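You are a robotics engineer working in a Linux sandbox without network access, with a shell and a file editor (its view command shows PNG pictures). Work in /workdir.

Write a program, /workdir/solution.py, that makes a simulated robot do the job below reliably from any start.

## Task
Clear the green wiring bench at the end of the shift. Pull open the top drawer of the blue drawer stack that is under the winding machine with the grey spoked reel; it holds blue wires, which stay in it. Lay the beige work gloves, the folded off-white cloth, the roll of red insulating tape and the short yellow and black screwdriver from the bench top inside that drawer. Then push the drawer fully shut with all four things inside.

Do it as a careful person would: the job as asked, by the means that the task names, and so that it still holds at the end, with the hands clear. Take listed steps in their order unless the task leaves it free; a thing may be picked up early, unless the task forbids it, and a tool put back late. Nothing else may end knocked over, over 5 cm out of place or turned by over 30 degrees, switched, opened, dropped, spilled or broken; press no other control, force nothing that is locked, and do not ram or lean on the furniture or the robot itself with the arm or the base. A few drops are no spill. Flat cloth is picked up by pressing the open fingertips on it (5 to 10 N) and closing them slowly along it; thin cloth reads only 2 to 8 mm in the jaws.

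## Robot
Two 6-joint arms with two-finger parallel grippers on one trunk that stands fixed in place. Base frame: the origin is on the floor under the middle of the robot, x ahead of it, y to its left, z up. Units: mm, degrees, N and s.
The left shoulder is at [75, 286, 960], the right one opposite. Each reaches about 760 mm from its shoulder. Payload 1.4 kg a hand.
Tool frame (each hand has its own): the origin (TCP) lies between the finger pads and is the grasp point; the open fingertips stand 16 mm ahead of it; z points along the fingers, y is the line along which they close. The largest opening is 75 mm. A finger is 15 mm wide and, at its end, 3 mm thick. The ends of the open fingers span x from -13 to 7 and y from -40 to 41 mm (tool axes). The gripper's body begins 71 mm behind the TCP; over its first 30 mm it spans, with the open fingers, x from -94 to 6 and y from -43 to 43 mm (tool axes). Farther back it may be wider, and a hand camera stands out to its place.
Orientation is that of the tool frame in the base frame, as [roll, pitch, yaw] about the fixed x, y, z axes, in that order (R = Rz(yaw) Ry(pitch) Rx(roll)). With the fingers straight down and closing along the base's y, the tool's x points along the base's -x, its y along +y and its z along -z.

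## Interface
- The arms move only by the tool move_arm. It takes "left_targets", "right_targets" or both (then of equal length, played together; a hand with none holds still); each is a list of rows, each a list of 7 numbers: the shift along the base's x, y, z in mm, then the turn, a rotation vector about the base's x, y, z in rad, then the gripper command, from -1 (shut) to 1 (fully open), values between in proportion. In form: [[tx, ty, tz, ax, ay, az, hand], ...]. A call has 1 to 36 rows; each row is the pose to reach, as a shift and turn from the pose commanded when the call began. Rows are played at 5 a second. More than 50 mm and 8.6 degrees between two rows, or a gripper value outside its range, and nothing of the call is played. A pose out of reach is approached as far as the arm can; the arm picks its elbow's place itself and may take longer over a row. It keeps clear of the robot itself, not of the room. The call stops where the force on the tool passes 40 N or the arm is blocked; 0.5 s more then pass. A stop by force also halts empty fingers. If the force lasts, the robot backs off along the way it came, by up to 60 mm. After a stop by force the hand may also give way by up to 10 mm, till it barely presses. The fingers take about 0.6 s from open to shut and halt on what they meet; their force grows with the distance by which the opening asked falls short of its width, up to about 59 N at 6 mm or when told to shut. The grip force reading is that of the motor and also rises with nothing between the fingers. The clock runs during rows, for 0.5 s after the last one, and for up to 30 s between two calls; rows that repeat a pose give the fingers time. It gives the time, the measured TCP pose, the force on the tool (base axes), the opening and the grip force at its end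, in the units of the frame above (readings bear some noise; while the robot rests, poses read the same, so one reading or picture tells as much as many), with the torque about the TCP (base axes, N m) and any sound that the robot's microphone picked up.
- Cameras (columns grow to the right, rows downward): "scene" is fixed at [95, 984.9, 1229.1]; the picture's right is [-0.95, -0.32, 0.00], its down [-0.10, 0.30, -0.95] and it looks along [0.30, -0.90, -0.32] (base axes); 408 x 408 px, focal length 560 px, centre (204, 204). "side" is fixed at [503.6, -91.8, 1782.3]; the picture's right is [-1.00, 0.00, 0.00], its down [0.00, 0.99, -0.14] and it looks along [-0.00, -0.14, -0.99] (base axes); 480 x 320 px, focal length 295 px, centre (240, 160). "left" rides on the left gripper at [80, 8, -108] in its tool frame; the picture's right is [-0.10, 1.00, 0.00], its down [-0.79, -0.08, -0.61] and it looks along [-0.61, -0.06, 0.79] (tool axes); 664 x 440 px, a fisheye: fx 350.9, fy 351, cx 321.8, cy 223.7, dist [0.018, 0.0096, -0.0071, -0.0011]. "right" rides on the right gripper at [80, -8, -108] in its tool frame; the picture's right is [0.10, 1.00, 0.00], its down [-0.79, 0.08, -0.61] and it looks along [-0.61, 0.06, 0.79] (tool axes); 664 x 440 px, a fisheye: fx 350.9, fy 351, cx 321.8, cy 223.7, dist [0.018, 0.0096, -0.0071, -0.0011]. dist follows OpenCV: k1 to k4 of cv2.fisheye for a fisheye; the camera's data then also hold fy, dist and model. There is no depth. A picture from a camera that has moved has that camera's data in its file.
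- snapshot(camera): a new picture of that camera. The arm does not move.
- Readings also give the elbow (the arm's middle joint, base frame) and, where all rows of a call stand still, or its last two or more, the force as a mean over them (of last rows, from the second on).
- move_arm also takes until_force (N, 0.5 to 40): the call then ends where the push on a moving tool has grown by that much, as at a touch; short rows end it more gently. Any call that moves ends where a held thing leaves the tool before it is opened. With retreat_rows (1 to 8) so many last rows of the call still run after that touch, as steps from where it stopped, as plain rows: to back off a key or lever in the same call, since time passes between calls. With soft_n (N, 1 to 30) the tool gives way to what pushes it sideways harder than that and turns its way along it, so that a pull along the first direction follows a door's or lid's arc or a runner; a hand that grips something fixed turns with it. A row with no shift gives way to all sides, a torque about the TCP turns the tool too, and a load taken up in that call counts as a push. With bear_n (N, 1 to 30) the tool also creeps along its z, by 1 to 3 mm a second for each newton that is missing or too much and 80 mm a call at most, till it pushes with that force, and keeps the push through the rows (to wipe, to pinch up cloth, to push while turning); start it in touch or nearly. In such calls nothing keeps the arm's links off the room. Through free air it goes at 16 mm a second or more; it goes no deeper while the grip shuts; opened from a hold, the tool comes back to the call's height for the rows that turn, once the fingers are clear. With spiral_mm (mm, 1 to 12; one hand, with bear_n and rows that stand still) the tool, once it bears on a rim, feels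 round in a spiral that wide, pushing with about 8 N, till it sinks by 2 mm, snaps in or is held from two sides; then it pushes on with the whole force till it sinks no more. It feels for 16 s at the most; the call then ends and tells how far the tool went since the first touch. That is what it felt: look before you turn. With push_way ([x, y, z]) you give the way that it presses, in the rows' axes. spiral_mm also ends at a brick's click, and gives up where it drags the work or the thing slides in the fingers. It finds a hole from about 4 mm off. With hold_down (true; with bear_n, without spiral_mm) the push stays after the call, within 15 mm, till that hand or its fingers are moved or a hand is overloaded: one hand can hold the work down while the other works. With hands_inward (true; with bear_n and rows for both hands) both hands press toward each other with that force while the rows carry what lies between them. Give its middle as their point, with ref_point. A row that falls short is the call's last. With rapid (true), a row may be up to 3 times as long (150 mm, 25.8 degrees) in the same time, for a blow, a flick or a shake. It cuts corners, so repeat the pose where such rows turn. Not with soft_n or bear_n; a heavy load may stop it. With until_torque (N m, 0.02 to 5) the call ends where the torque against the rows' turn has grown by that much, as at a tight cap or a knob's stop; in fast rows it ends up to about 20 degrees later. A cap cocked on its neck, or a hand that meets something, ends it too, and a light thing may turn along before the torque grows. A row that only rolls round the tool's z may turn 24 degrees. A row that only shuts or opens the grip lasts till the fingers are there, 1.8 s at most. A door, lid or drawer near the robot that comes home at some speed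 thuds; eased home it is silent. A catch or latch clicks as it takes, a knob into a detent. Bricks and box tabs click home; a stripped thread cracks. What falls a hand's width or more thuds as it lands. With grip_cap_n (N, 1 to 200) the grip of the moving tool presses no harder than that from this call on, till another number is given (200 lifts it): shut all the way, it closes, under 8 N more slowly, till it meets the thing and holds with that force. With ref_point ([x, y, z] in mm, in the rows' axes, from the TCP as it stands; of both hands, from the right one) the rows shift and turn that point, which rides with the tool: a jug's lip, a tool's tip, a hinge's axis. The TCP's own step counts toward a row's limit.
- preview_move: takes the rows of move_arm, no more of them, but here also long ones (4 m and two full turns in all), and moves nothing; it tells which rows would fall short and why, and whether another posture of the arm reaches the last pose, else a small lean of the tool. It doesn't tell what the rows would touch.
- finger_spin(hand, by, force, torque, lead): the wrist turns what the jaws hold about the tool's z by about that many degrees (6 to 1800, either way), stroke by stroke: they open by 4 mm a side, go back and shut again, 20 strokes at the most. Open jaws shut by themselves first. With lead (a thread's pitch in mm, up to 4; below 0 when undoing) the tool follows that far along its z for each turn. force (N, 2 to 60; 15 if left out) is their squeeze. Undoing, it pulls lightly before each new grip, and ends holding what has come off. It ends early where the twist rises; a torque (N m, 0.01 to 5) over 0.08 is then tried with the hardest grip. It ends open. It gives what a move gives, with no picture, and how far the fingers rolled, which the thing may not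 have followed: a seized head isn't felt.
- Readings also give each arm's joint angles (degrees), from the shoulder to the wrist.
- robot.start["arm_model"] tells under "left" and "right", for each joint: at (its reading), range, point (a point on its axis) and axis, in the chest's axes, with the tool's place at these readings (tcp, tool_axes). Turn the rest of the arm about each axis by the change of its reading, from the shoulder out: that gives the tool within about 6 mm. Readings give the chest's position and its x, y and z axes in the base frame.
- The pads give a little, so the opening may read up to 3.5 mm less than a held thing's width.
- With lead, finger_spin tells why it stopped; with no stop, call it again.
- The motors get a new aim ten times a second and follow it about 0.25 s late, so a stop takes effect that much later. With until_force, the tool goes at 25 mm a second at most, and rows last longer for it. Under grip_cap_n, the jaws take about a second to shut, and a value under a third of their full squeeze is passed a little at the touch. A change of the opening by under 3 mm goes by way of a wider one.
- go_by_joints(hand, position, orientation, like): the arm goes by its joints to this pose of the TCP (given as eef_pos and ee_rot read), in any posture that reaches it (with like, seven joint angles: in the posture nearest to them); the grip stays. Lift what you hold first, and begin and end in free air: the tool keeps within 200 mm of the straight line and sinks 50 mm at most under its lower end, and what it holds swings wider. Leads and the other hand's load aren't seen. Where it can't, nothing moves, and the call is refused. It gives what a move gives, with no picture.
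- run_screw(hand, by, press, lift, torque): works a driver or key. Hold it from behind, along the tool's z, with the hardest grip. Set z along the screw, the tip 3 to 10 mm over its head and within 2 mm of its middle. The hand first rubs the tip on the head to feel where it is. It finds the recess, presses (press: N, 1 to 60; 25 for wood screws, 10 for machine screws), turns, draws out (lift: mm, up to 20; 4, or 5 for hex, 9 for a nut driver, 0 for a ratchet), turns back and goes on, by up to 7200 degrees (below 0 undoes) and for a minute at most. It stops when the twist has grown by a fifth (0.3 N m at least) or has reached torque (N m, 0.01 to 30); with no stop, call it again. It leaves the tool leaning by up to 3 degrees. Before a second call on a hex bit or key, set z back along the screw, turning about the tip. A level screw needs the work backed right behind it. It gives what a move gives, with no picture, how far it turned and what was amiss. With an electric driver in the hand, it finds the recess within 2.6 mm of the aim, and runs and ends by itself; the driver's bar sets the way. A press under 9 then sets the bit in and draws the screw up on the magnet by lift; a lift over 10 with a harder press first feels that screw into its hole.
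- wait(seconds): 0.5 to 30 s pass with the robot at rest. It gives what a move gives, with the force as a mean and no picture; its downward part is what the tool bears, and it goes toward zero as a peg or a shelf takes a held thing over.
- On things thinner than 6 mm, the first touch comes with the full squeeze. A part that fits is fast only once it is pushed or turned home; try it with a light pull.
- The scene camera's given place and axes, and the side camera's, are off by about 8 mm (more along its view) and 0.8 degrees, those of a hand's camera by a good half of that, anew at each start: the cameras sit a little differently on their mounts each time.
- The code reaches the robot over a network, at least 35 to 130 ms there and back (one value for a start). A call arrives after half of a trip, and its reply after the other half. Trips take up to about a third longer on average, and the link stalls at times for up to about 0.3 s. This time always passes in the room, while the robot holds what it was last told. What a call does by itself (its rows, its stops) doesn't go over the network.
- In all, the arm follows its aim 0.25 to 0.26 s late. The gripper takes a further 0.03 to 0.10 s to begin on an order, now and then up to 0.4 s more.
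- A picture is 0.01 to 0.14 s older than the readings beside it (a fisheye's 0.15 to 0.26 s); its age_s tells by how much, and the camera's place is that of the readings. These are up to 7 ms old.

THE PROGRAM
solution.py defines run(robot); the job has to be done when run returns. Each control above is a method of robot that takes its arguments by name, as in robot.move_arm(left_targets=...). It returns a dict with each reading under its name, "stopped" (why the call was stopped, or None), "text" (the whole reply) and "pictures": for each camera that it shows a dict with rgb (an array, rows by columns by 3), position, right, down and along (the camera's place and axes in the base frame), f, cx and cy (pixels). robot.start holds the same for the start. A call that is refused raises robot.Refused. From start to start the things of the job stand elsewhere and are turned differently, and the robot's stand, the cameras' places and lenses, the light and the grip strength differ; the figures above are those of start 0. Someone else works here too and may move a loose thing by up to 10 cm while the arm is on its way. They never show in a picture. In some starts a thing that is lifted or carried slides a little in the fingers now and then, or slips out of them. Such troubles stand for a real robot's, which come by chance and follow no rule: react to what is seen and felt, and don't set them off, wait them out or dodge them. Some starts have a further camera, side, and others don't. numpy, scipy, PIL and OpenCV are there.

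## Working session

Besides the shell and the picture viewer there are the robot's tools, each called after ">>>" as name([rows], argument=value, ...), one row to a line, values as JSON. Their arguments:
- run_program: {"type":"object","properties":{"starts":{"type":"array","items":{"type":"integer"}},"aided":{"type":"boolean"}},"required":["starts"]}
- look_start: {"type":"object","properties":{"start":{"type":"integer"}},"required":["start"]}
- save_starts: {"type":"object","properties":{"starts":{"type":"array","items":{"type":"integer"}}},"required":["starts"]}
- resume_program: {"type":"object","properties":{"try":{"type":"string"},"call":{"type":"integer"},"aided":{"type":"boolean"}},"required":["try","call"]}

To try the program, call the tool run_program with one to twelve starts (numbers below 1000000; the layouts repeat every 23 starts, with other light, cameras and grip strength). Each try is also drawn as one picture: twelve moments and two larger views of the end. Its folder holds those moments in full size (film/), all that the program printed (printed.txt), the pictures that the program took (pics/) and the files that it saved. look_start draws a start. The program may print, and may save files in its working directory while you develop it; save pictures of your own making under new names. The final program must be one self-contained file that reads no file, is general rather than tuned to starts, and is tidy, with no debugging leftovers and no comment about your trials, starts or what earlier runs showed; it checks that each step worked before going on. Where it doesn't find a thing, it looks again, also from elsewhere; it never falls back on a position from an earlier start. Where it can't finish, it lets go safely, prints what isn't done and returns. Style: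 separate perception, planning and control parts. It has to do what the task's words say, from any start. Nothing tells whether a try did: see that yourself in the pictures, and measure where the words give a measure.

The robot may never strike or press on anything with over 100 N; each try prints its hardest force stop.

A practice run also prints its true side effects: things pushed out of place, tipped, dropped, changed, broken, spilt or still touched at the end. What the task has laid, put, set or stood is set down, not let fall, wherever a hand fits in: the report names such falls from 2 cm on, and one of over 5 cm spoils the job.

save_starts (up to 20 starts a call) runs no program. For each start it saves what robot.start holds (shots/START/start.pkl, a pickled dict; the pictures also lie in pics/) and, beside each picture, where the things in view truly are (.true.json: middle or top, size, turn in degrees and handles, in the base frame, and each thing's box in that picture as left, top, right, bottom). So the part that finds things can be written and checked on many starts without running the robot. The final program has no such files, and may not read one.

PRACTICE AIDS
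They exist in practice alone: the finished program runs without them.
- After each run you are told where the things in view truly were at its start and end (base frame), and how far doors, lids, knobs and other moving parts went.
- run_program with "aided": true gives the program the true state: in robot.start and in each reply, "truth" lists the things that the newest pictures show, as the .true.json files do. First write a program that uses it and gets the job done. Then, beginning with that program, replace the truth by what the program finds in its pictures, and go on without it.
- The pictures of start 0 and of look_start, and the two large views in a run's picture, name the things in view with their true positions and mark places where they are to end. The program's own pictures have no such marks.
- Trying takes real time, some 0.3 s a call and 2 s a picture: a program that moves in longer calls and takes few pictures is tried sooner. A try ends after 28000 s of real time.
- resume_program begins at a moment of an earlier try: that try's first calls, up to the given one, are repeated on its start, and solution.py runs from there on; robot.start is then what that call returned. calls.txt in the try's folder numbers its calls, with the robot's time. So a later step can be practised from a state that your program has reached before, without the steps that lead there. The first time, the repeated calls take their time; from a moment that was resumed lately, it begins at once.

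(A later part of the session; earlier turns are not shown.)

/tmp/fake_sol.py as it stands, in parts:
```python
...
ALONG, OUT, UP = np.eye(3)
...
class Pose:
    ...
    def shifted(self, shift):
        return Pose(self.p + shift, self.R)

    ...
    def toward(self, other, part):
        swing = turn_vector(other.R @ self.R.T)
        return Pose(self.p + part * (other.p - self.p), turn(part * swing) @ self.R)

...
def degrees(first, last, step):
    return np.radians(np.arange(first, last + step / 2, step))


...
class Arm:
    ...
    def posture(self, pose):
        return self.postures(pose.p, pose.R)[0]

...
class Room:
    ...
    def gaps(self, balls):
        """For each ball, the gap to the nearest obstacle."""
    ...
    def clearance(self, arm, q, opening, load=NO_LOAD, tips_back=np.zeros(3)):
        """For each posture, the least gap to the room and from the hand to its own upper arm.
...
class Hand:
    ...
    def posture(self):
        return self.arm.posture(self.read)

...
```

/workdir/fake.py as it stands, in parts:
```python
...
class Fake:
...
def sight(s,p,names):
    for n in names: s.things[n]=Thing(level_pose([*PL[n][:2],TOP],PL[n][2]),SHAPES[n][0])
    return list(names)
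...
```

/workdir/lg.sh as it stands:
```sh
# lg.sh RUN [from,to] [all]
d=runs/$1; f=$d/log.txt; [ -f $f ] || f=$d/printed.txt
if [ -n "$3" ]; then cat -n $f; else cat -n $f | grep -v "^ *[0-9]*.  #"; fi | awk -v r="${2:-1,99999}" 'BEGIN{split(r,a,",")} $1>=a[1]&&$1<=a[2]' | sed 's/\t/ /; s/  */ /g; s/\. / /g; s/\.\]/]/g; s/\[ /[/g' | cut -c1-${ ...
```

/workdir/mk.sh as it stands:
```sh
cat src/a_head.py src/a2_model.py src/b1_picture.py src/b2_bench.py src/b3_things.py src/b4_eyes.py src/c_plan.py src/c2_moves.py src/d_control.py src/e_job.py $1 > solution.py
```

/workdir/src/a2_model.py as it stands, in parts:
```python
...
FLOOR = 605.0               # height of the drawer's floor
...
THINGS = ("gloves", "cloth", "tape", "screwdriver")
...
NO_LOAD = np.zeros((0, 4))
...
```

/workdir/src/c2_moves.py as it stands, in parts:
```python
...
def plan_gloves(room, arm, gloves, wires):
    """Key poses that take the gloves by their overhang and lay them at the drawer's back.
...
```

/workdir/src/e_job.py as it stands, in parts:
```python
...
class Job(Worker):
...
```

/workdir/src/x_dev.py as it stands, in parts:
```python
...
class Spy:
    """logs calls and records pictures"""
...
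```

>>> run_program(starts=[48,52,58,49,54,66], aided=true)

```text
start 48: the program ran to its end; ended at 376 s after 216 calls; force stops 0; side effects: none; picture: runs/014_start48/film.png
truly, at the start (base frame, mm): blue wire drawer middle [746.0, 190.0, 641.0], slid to 0.0 (shut 0.0, open 400.0); work gloves middle [604.0, -67.0, 813.0], turned 90.0 degrees; wiping cloth middle [830.0, -230.0, 803.0], its own corners [[896.0, -296.0, 801.0], [897.0, -290.0, 803.0], [893.0, -291.0, 804.0], [889.0, -295.0, 806.0]], 27% lying open; insulating tape middle [610.0, 212.0, 809.0], turned -60.0 degrees; stubby screwdriver middle [628.0, -319.0, 816.0], turned 124.0 degrees
truly, at the end (base frame, mm): blue wire drawer middle [746.0, 190.0, 641.0], slid to 0.0 (shut 0.0, open 400.0); work gloves middle [784.0, 237.0, 632.0], turned 89.0 degrees; wiping cloth middle [781.0, 188.0, 668.0], its own corners [[842.0, 199.0, 663.0], [844.0, 194.0, 662.0], [834.0, 193.0, 657.0], [835.0, 182.0, 659.0]], 19% lying open; insulating tape middle [741.0, 37.0, 618.0], turned -131.0 degrees; stubby screwdriver middle [653.0, 183.0, 621.0], turned -104.0 degrees
truly, parts that move: blue wire drawer slides from 0 (shut) to 400 (open) mm: 0 at the start, 0 to 275.9 on the way, 0 at the end; lead coiler zero button slides from 0 (shut) to 4 (open) mm: -0 at the start, -0 to -0 on the way, -0 at the end; gland drawer slides from 0 (shut) to 400 (open) mm: 0 at the start, 0 to 0 on the way, 0 at the end; bearing heater power switch turns from 0 (shut) to 90 (open) degrees: 0 at the start, 0 to 0 on the way, 0 at the end; solder drawer slides from 0 (shut) to 400 (open) mm: 0 at the start, 0 to 0 on the way, 0 at the end; lead coiler crank turns from 0 (shut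) to 360 (open) degrees: 0 at the start, 0 to 0 on the way, 0 at the end; terminal crimper power switch turns from 0 (shut) to 90 (open) degrees: 0 at the start, 0 to 0 on the way, 0 at the end; terminal crimper crimp button slides from 0 (shut) to 4 (open) mm: -0 at the start, -0 to -0 on the way, -0 at the end
! #15 45s l n4 d=[-0.  12.1 56.7] p=[ 11.9 311.2 730.1] F=[-1.2 -1.3 -2.4] o=35.8 g=0  left hand out of reach, approached as far as the arm can:row 3 (row 3: the arm would meet the robot's body; short by 
the cloth is out of reach
The bench is cleared and the drawer is shut.
clock 376.3 calls 216

start 52: the program ran to its end; ended at 394 s after 240 calls; force stops 0; side effects: none; picture: runs/014_start52/film.png
truly, at the start (base frame, mm): blue wire drawer middle [803.0, -181.0, 641.0], slid to 0.0 (shut 0.0, open 400.0); work gloves middle [521.0, -263.0, 813.0], turned 45.0 degrees; wiping cloth middle [566.0, -538.0, 803.0], its own corners [[565.0, -631.0, 801.0], [570.0, -627.0, 803.0], [567.0, -625.0, 804.0], [562.0, -625.0, 806.0]], 27% lying open; insulating tape middle [790.0, -52.0, 809.0], turned -33.0 degrees; stubby screwdriver middle [343.0, -442.0, 816.0], turned -135.0 degrees; terminal crimper power switch middle [351.0, -634.0, 1030.0], turned to 0.0 degrees (shut 0.0, open 90.0); terminal crimper crimp button middle [305.0, -687.0, 1035.0], slid to -0.0 (shut 0.0, open 4.0)
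truly, at the end (base frame, mm): blue wire drawer middle [803.0, -181.0, 641.0], slid to -0.0 (shut 0.0, open 400.0); work gloves middle [924.0, -226.0, 633.0], turned 38.0 degrees; wiping cloth middle [848.0, -201.0, 637.0], its own corners [[888.0, -239.0, 659.0], [890.0, -251.0, 664.0], [889.0, -261.0, 663.0], [884.0, -267.0, 663.0]], 20% lying open; insulating tape middle [764.0, -292.0, 614.0], turned -75.0 degrees; stubby screwdriver middle [686.0, -184.0, 626.0], turned -52.0 degrees; terminal crimper crimp button middle [305.0, -687.0, 1035.0], slid to -0.0 (shut 0.0, open 4.0); terminal crimper power switch middle [351.0, -634.0, 1030.0], turned to 0.0 degrees (shut 0.0, open 90.0); terminal crimper ram middle [380.0, -706.0, 925.0], slid to -0.0 (shut 0.0, open 22.0); motor wire middle [12.0, -788.0, 807.0], turned -135.0 degrees; motor wire middle [34.0, -808.0, 807.0], turned -132.0 degrees; motor wire middle [54.0, -828.0, 807.0], turned -137.0 degrees; wire tray middle [42.0, -820.0, 807.0], turned -135.0 degrees; motor wire middle [75.0, -853.0, 807.0], turned -138.0 degrees
truly, parts that move: blue wire drawer slides from 0 (shut) to 400 (open) mm: 0 at the start, 0 to 372.2 on the way, -0 at the end; terminal crimper power switch turns from 0 (shut) to 90 (open) degrees: 0 at the start, 0 to 0 on the way, 0 at the end; terminal crimper crimp button slides from 0 (shut) to 4 (open) mm: -0 at the start, -0 to -0 on the way, -0 at the end; terminal crimper ram slides from 0 (shut) to 22 (open) mm: -0 at the start, -0 to -0 on the way, -0 at the end; lead coiler zero button slides from 0 (shut) to 4 (open) mm: -0 at the start, -0 to -0 on the way, -0 at the end; gland drawer slides from 0 (shut) to 400 (open) mm: 0 at the start, 0 to 0 on the way, 0 at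 the end; bearing heater power switch turns from 0 (shut) to 90 (open) degrees: 0 at the start, 0 to 0 on the way, 0 at the end; lead coiler crank turns from 0 (shut) to 360 (open) degrees: 0 at the start, 0 to 0 on the way, 0 at the end
! #235 383s l n2 d=[-0. -3.  0.] p=[-23.7 -11.  687.4] F=[-4.4 24.1 11.7] o=11.3 g=31  heard:thud
The bench is cleared and the drawer is shut.
clock 394.2 calls 240

start 58: the program ran to its end; ended at 400 s after 237 calls; force stops 0; side effects: none; picture: runs/014_start58/film.png
truly, at the start (base frame, mm): blue wire drawer middle [803.0, -110.0, 641.0], slid to 0.0 (shut 0.0, open 400.0); work gloves middle [521.0, -192.0, 813.0], turned 45.0 degrees; wiping cloth middle [566.0, -467.0, 803.0], its own corners [[565.0, -560.0, 801.0], [570.0, -556.0, 803.0], [567.0, -554.0, 804.0], [562.0, -554.0, 806.0]], 27% lying open; insulating tape middle [716.0, -43.0, 809.0], turned -60.0 degrees; stubby screwdriver middle [337.0, -386.0, 816.0], turned 168.0 degrees; terminal crimper power switch middle [351.0, -564.0, 1030.0], turned to 0.0 degrees (shut 0.0, open 90.0)
truly, at the end (base frame, mm): blue wire drawer middle [803.0, -110.0, 641.0], slid to 0.0 (shut 0.0, open 400.0); work gloves middle [911.0, -131.0, 618.0], turned 36.0 degrees; wiping cloth middle [844.0, -164.0, 642.0], its own corners [[886.0, -201.0, 632.0], [899.0, -180.0, 632.0], [921.0, -166.0, 640.0], [910.0, -167.0, 648.0]], 21% lying open; insulating tape middle [668.0, -72.0, 618.0], turned 29.0 degrees; stubby screwdriver middle [791.0, -289.0, 615.0], turned 136.0 degrees; terminal crimper power switch middle [351.0, -564.0, 1030.0], turned to 0.0 degrees (shut 0.0, open 90.0); motor wire middle [12.0, -717.0, 807.0], turned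 -135.0 degrees; motor wire middle [34.0, -738.0, 807.0], turned -132.0 degrees; terminal crimper ram middle [380.0, -635.0, 925.0], slid to -0.0 (shut 0.0, open 22.0); motor wire middle [54.0, -758.0, 807.0], turned -137.0 degrees; wire tray middle [42.0, -750.0, 807.0], turned -135.0 degrees; motor wire middle [75.0, -782.0, 807.0], turned -138.0 degrees; fume extractor power switch middle [189.0, -910.0, 858.0], turned to 0.0 degrees (shut 0.0, open 90.0)
truly, parts that move: blue wire drawer slides from 0 (shut) to 400 (open) mm: 0 at the start, 0 to 379.8 on the way, 0 at the end; terminal crimper power switch turns from 0 (shut) to 90 (open) degrees: 0 at the start, 0 to 0 on the way, 0 at the end; terminal crimper ram slides from 0 (shut) to 22 (open) mm: -0 at the start, -0 to -0 on the way, -0 at the end; lead coiler zero button slides from 0 (shut) to 4 (open) mm: -0 at the start, -0 to -0 on the way, -0 at the end; gland drawer slides from 0 (shut) to 400 (open) mm: 0 at the start, 0 to 0 on the way, 0 at the end; solder drawer slides from 0 (shut) to 400 (open) mm: 0 at the start, 0 to 0 on the way, 0 at the end; terminal crimper crimp button slides from 0 (shut) to 4 (open) mm: -0 at the start, -0 to -0 on the way, -0 at the end; fume extractor power switch turns from 0 (shut) to 90 (open) degrees: 0 at the start, 0 to 0 on the way, 0 at the end
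the screwdriver has moved
The bench is cleared and the drawer is shut.
clock 400.2 calls 237

start 49: the program ran to its end; ended at 333 s after 183 calls; force stops 0; side effects: none; picture: runs/014_start49/film.png
truly, at the start (base frame, mm): blue wire drawer middle [662.0, -251.0, 641.0], slid to 0.0 (shut 0.0, open 400.0); work gloves middle [380.0, -334.0, 813.0], turned 45.0 degrees; wiping cloth middle [424.0, -609.0, 803.0], its own corners [[424.0, -701.0, 801.0], [429.0, -698.0, 803.0], [425.0, -695.0, 804.0], [420.0, -696.0, 806.0]], 27% lying open; insulating tape middle [624.0, -151.0, 809.0], turned 14.0 degrees; stubby screwdriver middle [284.0, -525.0, 816.0], turned 2.0 degrees; lead coiler zero button middle [652.0, -313.0, 870.0], slid to -0.0 (shut 0.0, open 4.0); terminal crimper power switch middle [210.0, -705.0, 1030.0], turned to 0.0 degrees (shut 0.0, open 90.0)
truly, at the end (base frame, mm): blue wire drawer middle [662.0, -251.0, 641.0], slid to -0.0 (shut 0.0, open 400.0); work gloves middle [777.0, -330.0, 632.0], turned 41.0 degrees; wiping cloth middle [700.0, -254.0, 625.0], its own corners [[604.0, -300.0, 606.0], [725.0, -223.0, 606.0], [732.0, -288.0, 634.0], [642.0, -276.0, 606.0]], 29% lying open; insulating tape middle [654.0, -467.0, 636.0], turned -73.0 degrees; stubby screwdriver middle [654.0, -348.0, 634.0], turned -23.0 degrees; terminal crimper power switch middle [210.0, -705.0, 1030.0], turned to 0.0 degrees (shut 0.0, open 90.0); terminal crimper crimp button middle [164.0, -758.0, 1035.0], slid to -0.0 (shut 0.0, open 4.0); terminal crimper ram middle [239.0, -776.0, 925.0], slid to -0.0 (shut 0.0, open 22.0); motor wire middle [-129.0, -859.0, 807.0], turned -135.0 degrees
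truly, parts that move: blue wire drawer slides from 0 (shut) to 400 (open) mm: 0 at the start, 0 to 370.9 on the way, -0 at the end; lead coiler zero button slides from 0 (shut) to 4 (open) mm: -0 at the start, -0 to -0 on the way, -0 at the end; terminal crimper power switch turns from 0 (shut) to 90 (open) degrees: 0 at the start, 0 to 0 on the way, 0 at the end; terminal crimper ram slides from 0 (shut) to 22 (open) mm: -0 at the start, -0 to -0 on the way, -0 at the end; gland drawer slides from 0 (shut) to 400 (open) mm: 0 at the start, 0 to 0 on the way, 0 at the end; bearing heater power switch turns from 0 (shut) to 90 (open) degrees: 0 at the start, 0 to 0 on the way, 0 at the end; bearing heater start button slides from 0 (shut) to 4 (open) mm: -0 at the start, -0 to -0 on the way, -0 at the end; solder drawer slides from 0 (shut) to 400 (open) mm: 0 at the start, 0 to 0 on the way, 0 at the end
! #11 29s l n2 d=[-7.1 17.6  6.3] p=[ 40.9 372.4 706.3] F=[-0.1 -6.2 -9.8] o=11.8 g=28  left hand out of reach, approached as far as the arm can:row 1 (row 1: the arm would meet the robot's body; short by 
! #12 30s l n3 d=[0. 0. 0.] p=[ 41.6 370.9 705.8] F=[-1.2 -0.4  0.4] o=35.6 g=0  left hand out of reach, approached as far as the arm can:row 1 (row 1: the arm can't take that pose from this posture
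! #13 31s l n4 d=[14.2 18.2 53.2] p=[ 38.  386.5 713.9] F=[ 0.1 -2.2 -4.8] o=36.0 g=0  left hand out of reach, approached as far as the arm can:row 1 (row 1: the arm would meet the robot's body; short by 
! #175 319s l n2 d=[ 0. -3.  0.] p=[ 32.9   0.  708.8] F=[-1.1 13.6  7.5] o=10.8 g=26  heard:thud
The bench is cleared and the drawer is shut.
clock 333.4 calls 183

start 54: the program ran to its end; ended at 250 s after 130 calls; force stops 0; side effects: none; picture: runs/014_start54/film.png
truly, at the start (base frame, mm): blue wire drawer middle [661.0, -322.0, 641.0], slid to 0.0 (shut 0.0, open 400.0); work gloves middle [379.0, -404.0, 813.0], turned 45.0 degrees; wiping cloth middle [424.0, -679.0, 803.0], its own corners [[424.0, -772.0, 801.0], [429.0, -768.0, 803.0], [425.0, -766.0, 804.0], [420.0, -766.0, 806.0]], 27% lying open; insulating tape middle [616.0, -257.0, 809.0], turned -109.0 degrees; stubby screwdriver middle [198.0, -567.0, 816.0], turned 22.0 degrees; lead coiler zero button middle [652.0, -383.0, 870.0], slid to -0.0 (shut 0.0, open 4.0)
truly, at the end (base frame, mm): blue wire drawer middle [401.0, -62.0, 641.0], slid to 368.0 (shut 0.0, open 400.0); work gloves middle [379.0, -404.0, 813.0], turned 45.0 degrees; blue wire drawer top [433.0, -93.0, 605.0], turned -135.0 degrees; wiping cloth middle [457.0, -93.0, 613.0], its own corners [[445.0, 6.0, 613.0], [438.0, -19.0, 609.0], [439.0, -23.0, 606.0], [413.0, -50.0, 606.0]], 24% lying open; insulating tape middle [383.0, -182.0, 614.0], turned -173.0 degrees; stubby screwdriver middle [533.0, -24.0, 621.0], turned -140.0 degrees; terminal crimper power switch middle [210.0, -776.0, 1030.0], turned to 0.0 degrees (shut 0.0, open 90.0); terminal crimper crimp button middle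 [164.0, -829.0, 1035.0], slid to -0.0 (shut 0.0, open 4.0); terminal crimper ram middle [239.0, -847.0, 925.0], slid to -0.0 (shut 0.0, open 22.0)
truly, parts that move: blue wire drawer slides from 0 (shut) to 400 (open) mm: 0 at the start, 0 to 368 on the way, 368 at the end; lead coiler zero button slides from 0 (shut) to 4 (open) mm: -0 at the start, -0 to -0 on the way, -0 at the end; terminal crimper power switch turns from 0 (shut) to 90 (open) degrees: 0 at the start, 0 to 0 on the way, 0 at the end; terminal crimper crimp button slides from 0 (shut) to 4 (open) mm: -0 at the start, -0 to -0 on the way, -0 at the end; terminal crimper ram slides from 0 (shut) to 22 (open) mm: -0 at the start, -0 to -0 on the way, -0 at the end; gland drawer slides from 0 (shut) to 400 (open) mm: 0 at the start, 0 to 0 on the way, 0 at the end; bearing heater power switch turns from 0 (shut) to 90 (open) degrees: 0 at the start, 0 to 0 on the way, 0 at the end; bearing heater start button slides from 0 (shut) to 4 (open) mm: -0 at the start, -0 to -0 on the way, -0 at the end
! #13 31s l n2 d=[-4.9 19.3  4.3] p=[ 36.3 368.2 702.8] F=[-0.3 -5.7 -8.1] o=11.9 g=32  left hand out of reach, approached as far as the arm can:row 2 (row 2: the arm would meet the robot's body; short by 
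! #15 34s l n4 d=[15.  15.4 53.9] p=[ 31.7 382.2 707.5] F=[-2.6 -0.8 -1.4] o=35.8 g=1  left hand out of reach, approached as far as the arm can:row 1 (row 1: the arm would meet the robot's body; short by 
the gloves are out of reach
the gloves are out of reach
Not done: not in the drawer: the gloves; the drawer is not shut
clock 250.1 calls 130

start 66: the program ran to its end; ended at 354 s after 215 calls; force stops 0; side effects: none; picture: runs/014_start66/film.png
truly, at the start (base frame, mm): blue wire drawer middle [732.0, -322.0, 641.0], slid to 0.0 (shut 0.0, open 400.0); work gloves middle [450.0, -404.0, 813.0], turned 45.0 degrees; wiping cloth middle [495.0, -679.0, 803.0], its own corners [[494.0, -772.0, 801.0], [500.0, -768.0, 803.0], [496.0, -766.0, 804.0], [491.0, -766.0, 806.0]], 27% lying open; insulating tape middle [730.0, -245.0, 809.0], turned -21.0 degrees; stubby screwdriver middle [260.0, -604.0, 816.0], turned -140.0 degrees; terminal crimper power switch middle [281.0, -776.0, 1030.0], turned to 0.0 degrees (shut 0.0, open 90.0)
truly, at the end (base frame, mm): blue wire drawer middle [732.0, -322.0, 641.0], slid to -0.0 (shut 0.0, open 400.0); work gloves middle [869.0, -377.0, 632.0], turned 45.0 degrees; wiping cloth middle [766.0, -311.0, 620.0], its own corners [[806.0, -239.0, 623.0], [810.0, -252.0, 612.0], [799.0, -236.0, 615.0], [793.0, -237.0, 614.0]], 20% lying open; insulating tape middle [726.0, -426.0, 614.0], turned -45.0 degrees; stubby screwdriver middle [716.0, -506.0, 621.0], turned -72.0 degrees; terminal crimper power switch middle [281.0, -776.0, 1030.0], turned to 0.0 degrees (shut 0.0, open 90.0); terminal crimper crimp button middle [235.0, -829.0, 1035.0], slid to -0.0 (shut 0.0, open 4.0); terminal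 crimper ram middle [310.0, -847.0, 925.0], slid to -0.0 (shut 0.0, open 22.0)
truly, parts that move: blue wire drawer slides from 0 (shut) to 400 (open) mm: 0 at the start, 0 to 380.9 on the way, -0 at the end; terminal crimper power switch turns from 0 (shut) to 90 (open) degrees: 0 at the start, 0 to 0 on the way, 0 at the end; terminal crimper crimp button slides from 0 (shut) to 4 (open) mm: -0 at the start, -0 to -0 on the way, -0 at the end; terminal crimper ram slides from 0 (shut) to 22 (open) mm: -0 at the start, -0 to -0 on the way, -0 at the end; lead coiler zero button slides from 0 (shut) to 4 (open) mm: -0 at the start, -0 to -0 on the way, -0 at the end; gland drawer slides from 0 (shut) to 400 (open) mm: 0 at the start, 0 to 0 on the way, 0 at the end; bearing heater power switch turns from 0 (shut) to 90 (open) degrees: 0 at the start, 0 to 0 on the way, 0 at the end; solder drawer slides from 0 (shut) to 400 (open) mm: 0 at the start, 0 to 0 on the way, 0 at the end
The bench is cleared and the drawer is shut.
clock 354.0 calls 215
```

```bash
cd /workdir && sh lg.sh 014_start54 1,62 "" 200; grep -n -B12 -A12 "has moved" runs/014_start58/log.txt | grep -v "  #" | cut -c1-200
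```

```text
 1 base [-236.5 481.4 0 ] -44.9 [-239.7 481.5 0 ]
 2 -- open_drawer #0
 3 plan_drawer 4.8 s47 [45 391 736] [-18 60 130 13 -21 -62]
 7 look 0 #4 l at [52 46 718] fits [457 167] d [3.1 1.9 2 ] [3.4 0.8 -8.1] sum [3.1 1.9 2 ] [3.4 0.8 -8.1] drawn 0.0 0.0
 10 look 1 #7 l at [49 49 720] fits [474 167] d [0.2 0 0 ] [-0 -0.2 0.2] sum [3.3 2 2 ] [3.4 0.6 -7.9] drawn 0.0 0.0
 15 grip handle 11.5
 17 ! #13 31s l n2 d=[-4.9 19.3 4.3] p=[36.3 368.2 702.8] F=[-0.3 -5.7 -8.1] o=11.9 g=32 left hand out of reach, approached as far as the arm can:row 2 (row 2: the arm would meet the robot's body; sho
 19 ! #15 34s l n4 d=[15 15.4 53.9] p=[31.7 382.2 707.5] F=[-2.6 -0.8 -1.4] o=35.8 g=1 left hand out of reach, approached as far as the arm can:row 1 (row 1: the arm would meet the robot's body; short
 20 look 2 #16 l at [32 382 709] fits [10 223] d [-0.5 -1.8 1.1] [-2.8 -1 9.6] sum [2.8 0.2 3.1] [0.6 -0.4 1.7] drawn 365.5 367.6
 21 -- search_drawer wires #16
 24 look 3 #19 l at [203 281 867] fits [111 56] d [1.8 1.6 1.4] [1.2 -0.9 -3 ] sum [1.8 1.6 1.4] [1.2 -0.9 -3 ] drawn 366.4 367.8
 25 in drawer wires 8336 [-124 156 152 264]
 26 -- search_bench gloves #19
 28 look 4 #21 l at [195 141 974] fits [344 28] d [3.7 2.2 1.7] [1.4 -3 -2.8] sum [3.7 2.2 1.7] [1.4 -3 -2.8] drawn 365.7 367.8
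 29 sight tape (14 -137 0) e(0 -1 0) 
 32 look 5 #24 r at [-492 -20 986] fits [488 0] d [1.8 -1.2 -3.1] [-2.2 -0.6 -3.5] sum [1.8 -1.2 -3.1] [-2.2 -0.6 -3.5] drawn 365.7 367.8
 33 sight gloves (-252 -73 3) e(5 -1 3) screwdriver (-522 -52 -21) e(-1 -1 2) 
 35 look 6 #26 r at [-260 -28 993] fits [412 0] d [0.4 0.2 -3 ] [-0.6 -2.4 -0.6] sum [0.4 0.2 -3 ] [-0.6 -2.4 -0.6] drawn 365.7 367.8
 36 sight NOT cloth
 38 look 7 #28 r at [-343 -150 1003] fits [186 0] d [-1.3 -1.3 -1.7] [-2.4 0.5 -0.6] sum [-1.3 -1.3 -1.7] [-2.4 0.5 -0.6] drawn 365.7 367.8
 39 sight cloth (-416 -298 -1) e(4 -0 -1) 
 40 == gloves #28 61.7
 41 the gloves are out of reach
 42 == cloth #28 61.7
 43 plan_pinch 2.3 s43 [-434 -243 820] [-49 44 62 67 15 -91]
 45 look 8 #30 r at [-453 -236 918] fits [118 41] d [2.1 -0.4 -2.3] [-2.6 0.1 -4.8] sum [2.1 -0.4 -2.3] [-2.6 0.1 -4.8] drawn 363.4 367.8
 46 sight cloth (-419 -300 91) e(1 -2 1) 
 49 look 9 #33 r at [-440 -243 855] fits [102 32] d [0.1 -0.1 -0.3] [-1.5 1.4 -0.5] sum [2.1 -0.5 -2.7] [-4.1 1.4 -5.2] drawn 363.5 367.8
 50 sight cloth (-422 -299 1) e(-2 -0 0) 
 56 press 7.8 [-441.8 -244.7 820.4] aim [-441.9 -243.6 813.2]
 59 grip cloth 7.6
 61 plan_spread 0.4 s125 [-26 100 656] [19 37 107 -5 4 64]
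215-   laid tape [-120.  -60.  240.  300.] true [-68.6 287.8 618. ] tilt 7 [604.0, 632.0]
216-== screwdriver #161 280.7
217-    plan_transfer 10.4 s240 [-518.  -94.  817.] [-17.  85. 128.  19.   0.  -0.]
220-  look 23 #164 r at [-545.  -42.  967.] fits [382   0] d [-2.3  1.1  2.9] [-0.8  4.6  3.2] sum [-2.3  1.1  2.9] [-0.8  4.6  3.2] drawn 379.1 379.8
221-    sight  screwdriver (-513 -100 121) e(0 -1 -1) 
225-  look 24 #168 r at [-517.  -96.  847.] fits [327   0] d [-0.4 -0.4  0.1] [-0.3 -1.9 -4.1] sum [-2.7  0.7  3.1] [-1.1  2.7 -0.9] drawn 379.1 379.8
226-    sight  screwdriver (-489 -163 119) e(-6 11 -2) 
227:the screwdriver has moved
230-== screwdriver #170 299.0
231-    plan_transfer 10.3 s198 [-492. -157.  817.] [-18.  72. 112.  22.   1.  -2.]
234-  look 25 #173 r at [-522. -104.  963.] fits [261   0] d [-2.6  1.1  3. ] [-2.5  4.2  1.2] sum [-2.6  1.1  3. ] [-2.5  4.2  1.2] drawn 379.1 379.8
235-    sight  screwdriver (-484 -174 118) e(-1 -1 -3) 
238-  look 26 #176 r at [-487. -170.  852.] fits [138   0] d [ 0.1 -0.1  0.3] [ 0.2 -1.6 -1.1] sum [-2.5  1.1  3.3] [-2.3  2.5  0.1] drawn 379.1 379.8
239-    sight  screwdriver (-484 -173 118) e(-1 0 -3) 
```

```bash
cd /workdir && cat > t24.py <<'EOF'
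import sys
sys.argv=['x','[]','{}','x']
exec(open('fake.py').read().split("if __name__")[0])
def setup(n,drawn,dbase=(0,0,0),mod={}):
    global MOD
    MOD=mod
    import io
    with contextlib.redirect_stdout(io.StringIO()):
        spy=Spy(Fake(n)); spy.base=spy.base.shifted(np.array(dbase,float)); j=Job(spy)
    j.drawn=drawn; j.sight(None,THINGS); j.laid['wires']=(-142,142,drawn-212,drawn-106,FLOOR,611)
    return j
def explain(room,arm,poses,opening,tips_back):
    out=[]
    for i,(a,b) in enumerate(zip(poses,poses[1:])):
        for t in (0,.25,.5,.75):
            P=a.toward(b,t); q=arm.posture(P)
            balls=arm.balls(q,opening); balls[-6:,:3]+=tips_back
            g=room.gaps(balls); k=np.argmin(g+np.r_[[-5]*10,[0]*(len(g)-10)])
            out.append(f"{i+t:.2f}:{room.clearance(arm,q,opening,NO_LOAD,tips_back):.0f}(b{k})")
    print(' '.join(out))
if __name__=='__main__':
  for n in (3,8,2):
    j=setup(n,366 if n!=2 else 276)
    for h in j.hands:
        room=j.room(h,'gloves',True)
        p=plan_gloves(room,h.arm,j.things['gloves'],j.laid['wires'])
        if p: explain(room,h.arm,p.poses,62,14*OUT); print([P.p.round() for P in p.poses]); print(np.degrees([h.arm.posture(P) for P in p.poses]).round())
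EOF
python t24.py
```

```text
    plan_gloves 4.3 s99 [ 62. 141. 801.] [-16.  46.  97.   4. -40. -65.]
0.00:13(b20) 0.25:18(b20) 0.50:22(b20) 0.75:27(b20) 1.00:28(b36) 1.25:38(b36) 1.50:63(b36) 1.75:95(b20) 2.00:130(b20) 2.25:134(b30) 2.50:133(b30) 2.75:133(b26) 3.00:132(b26) 3.25:139(b36) 3.50:150(b36) 3.75:162(b36) 4.00:164(b36) 4.25:148(b35) 4.50:109(b35) 4.75:73(b35) 5.00:44(b12) 5.25:39(b12) 5.50:37(b8) 5.75:23(b8) 6.00:14(b36) 6.25:14(b36) 6.50:13(b8) 6.75:13(b8) 7.00:12(b8) 7.25:27(b8) 7.50:27(b12) 7.75:40(b12)
[array([-225.,   38.,  821.]), array([-241.,   -4.,  813.]), array([-241.,  -10.,  975.]), array([ 42., -10., 975.]), array([ 42.,  85., 930.]), array([ 42.,  49., 750.]), array([ 42.,  79., 653.]), array([ 45., 106., 659.]), array([ 62., 141., 801.])]
[[-57.  29.  93. -54.  -8. -92.]
 [-58.  23.  78. -45.  -7. -92.]
 [-58.  46.  81. -28.  -7. -92.]
 [-25.  41.  75. -27. -40. -88.]
 [-22.  56.  79.  28. -36. -71.]
 [-24.  27.  72.   5. -35. -73.]
 [-22.  14.  73.  -8. -36. -71.]
 [-20.  17.  81. -12. -37. -70.]
 [-16.  46.  97.   4. -40. -65.]]
    plan_gloves 4.2 s56 [ 62. 141. 801.] [-25.  43.  91.   1. -34. -74.]
0.00:12(b20) 0.25:17(b20) 0.50:21(b20) 0.75:26(b20) 1.00:25(b36) 1.25:35(b36) 1.50:58(b20) 1.75:91(b20) 2.00:119(b20) 2.25:133(b0) 2.50:133(b26) 2.75:132(b26) 3.00:129(b0) 3.25:139(b36) 3.50:148(b36) 3.75:153(b36) 4.00:155(b0) 4.25:146(b35) 4.50:109(b35) 4.75:73(b35) 5.00:44(b12) 5.25:39(b12) 5.50:37(b8) 5.75:23(b8) 6.00:14(b36) 6.25:14(b36) 6.50:13(b8) 6.75:13(b8) 7.00:12(b8) 7.25:27(b8) 7.50:27(b12) 7.75:40(b12)
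[array([-225.,   38.,  819.]), array([-241.,   -4.,  813.]), array([-241.,  -10.,  975.]), array([ 42., -10., 975.]), array([ 42.,  85., 930.]), array([ 42.,  49., 750.]), array([ 42.,  79., 653.]), array([ 45., 106., 659.]), array([ 62., 141., 801.])]
[[-62.  20.  73. -45.  -4. -92.]
 [-62.  12.  54. -35.  -3. -92.]
 [-62.  33.  58. -19.  -3. -92.]
 [-31.  35.  62. -22. -34. -89.]
 [-30.  50.  70.  28. -31. -78.]
 [-31.  22.  61.   8. -30. -79.]
 [-30.   9.  62.  -6. -31. -78.]
 [-29.  14.  72. -11. -32. -77.]
 [-25.  43.  91.   1. -34. -74.]]
    plan_gloves 2.9 s137 [ 46.  99. 813.] [-10.  76. 126.  10.  15. -99.]
0.00:27(b26) 0.25:26(b26) 0.50:25(b26) 0.75:24(b26) 1.00:23(b36) 1.25:51(b36) 1.50:71(b36) 1.75:102(b36) 2.00:138(b34) 2.25:138(b34) 2.50:138(b34) 2.75:134(b36) 3.00:135(b36) 3.25:152(b36) 3.50:169(b36) 3.75:186(b36) 4.00:186(b35) 4.25:149(b35) 4.50:102(b35) 4.75:56(b35) 5.00:17(b35) 5.25:23(b29) 5.50:31(b29) 5.75:43(b36) 6.00:34(b36) 6.25:38(b36) 6.50:42(b36) 6.75:41(b36) 7.00:38(b36) 7.25:55(b24) 7.50:54(b26) 7.75:69(b32)
[array([-248.,   40.,  817.]), array([-240.,   -4.,  813.]), array([-240.,  -10.,  975.]), array([ 57., -10., 975.]), array([ 57.,  85., 930.]), array([ 57.,  18., 750.]), array([ 57.,  48., 653.]), array([ 55.,  73., 661.]), array([ 46.,  99., 813.])]
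[[-53.  26.  92. -56.  63. -99.]
 [-48.  23.  85. -53.  58. -97.]
 [-47.  50.  90. -30.  57. -97.]
 [ -7.  71. 129. -53.  17. -91.]
 [ -8.  89. 109.  40.  14. -97.]
 [ -6.  52. 107.   3.  13. -95.]
 [ -7.  34. 111. -18.  13. -96.]
 [ -8.  37. 118. -21.  14. -97.]
 [-10.  76. 126.  10.  15. -99.]]
```

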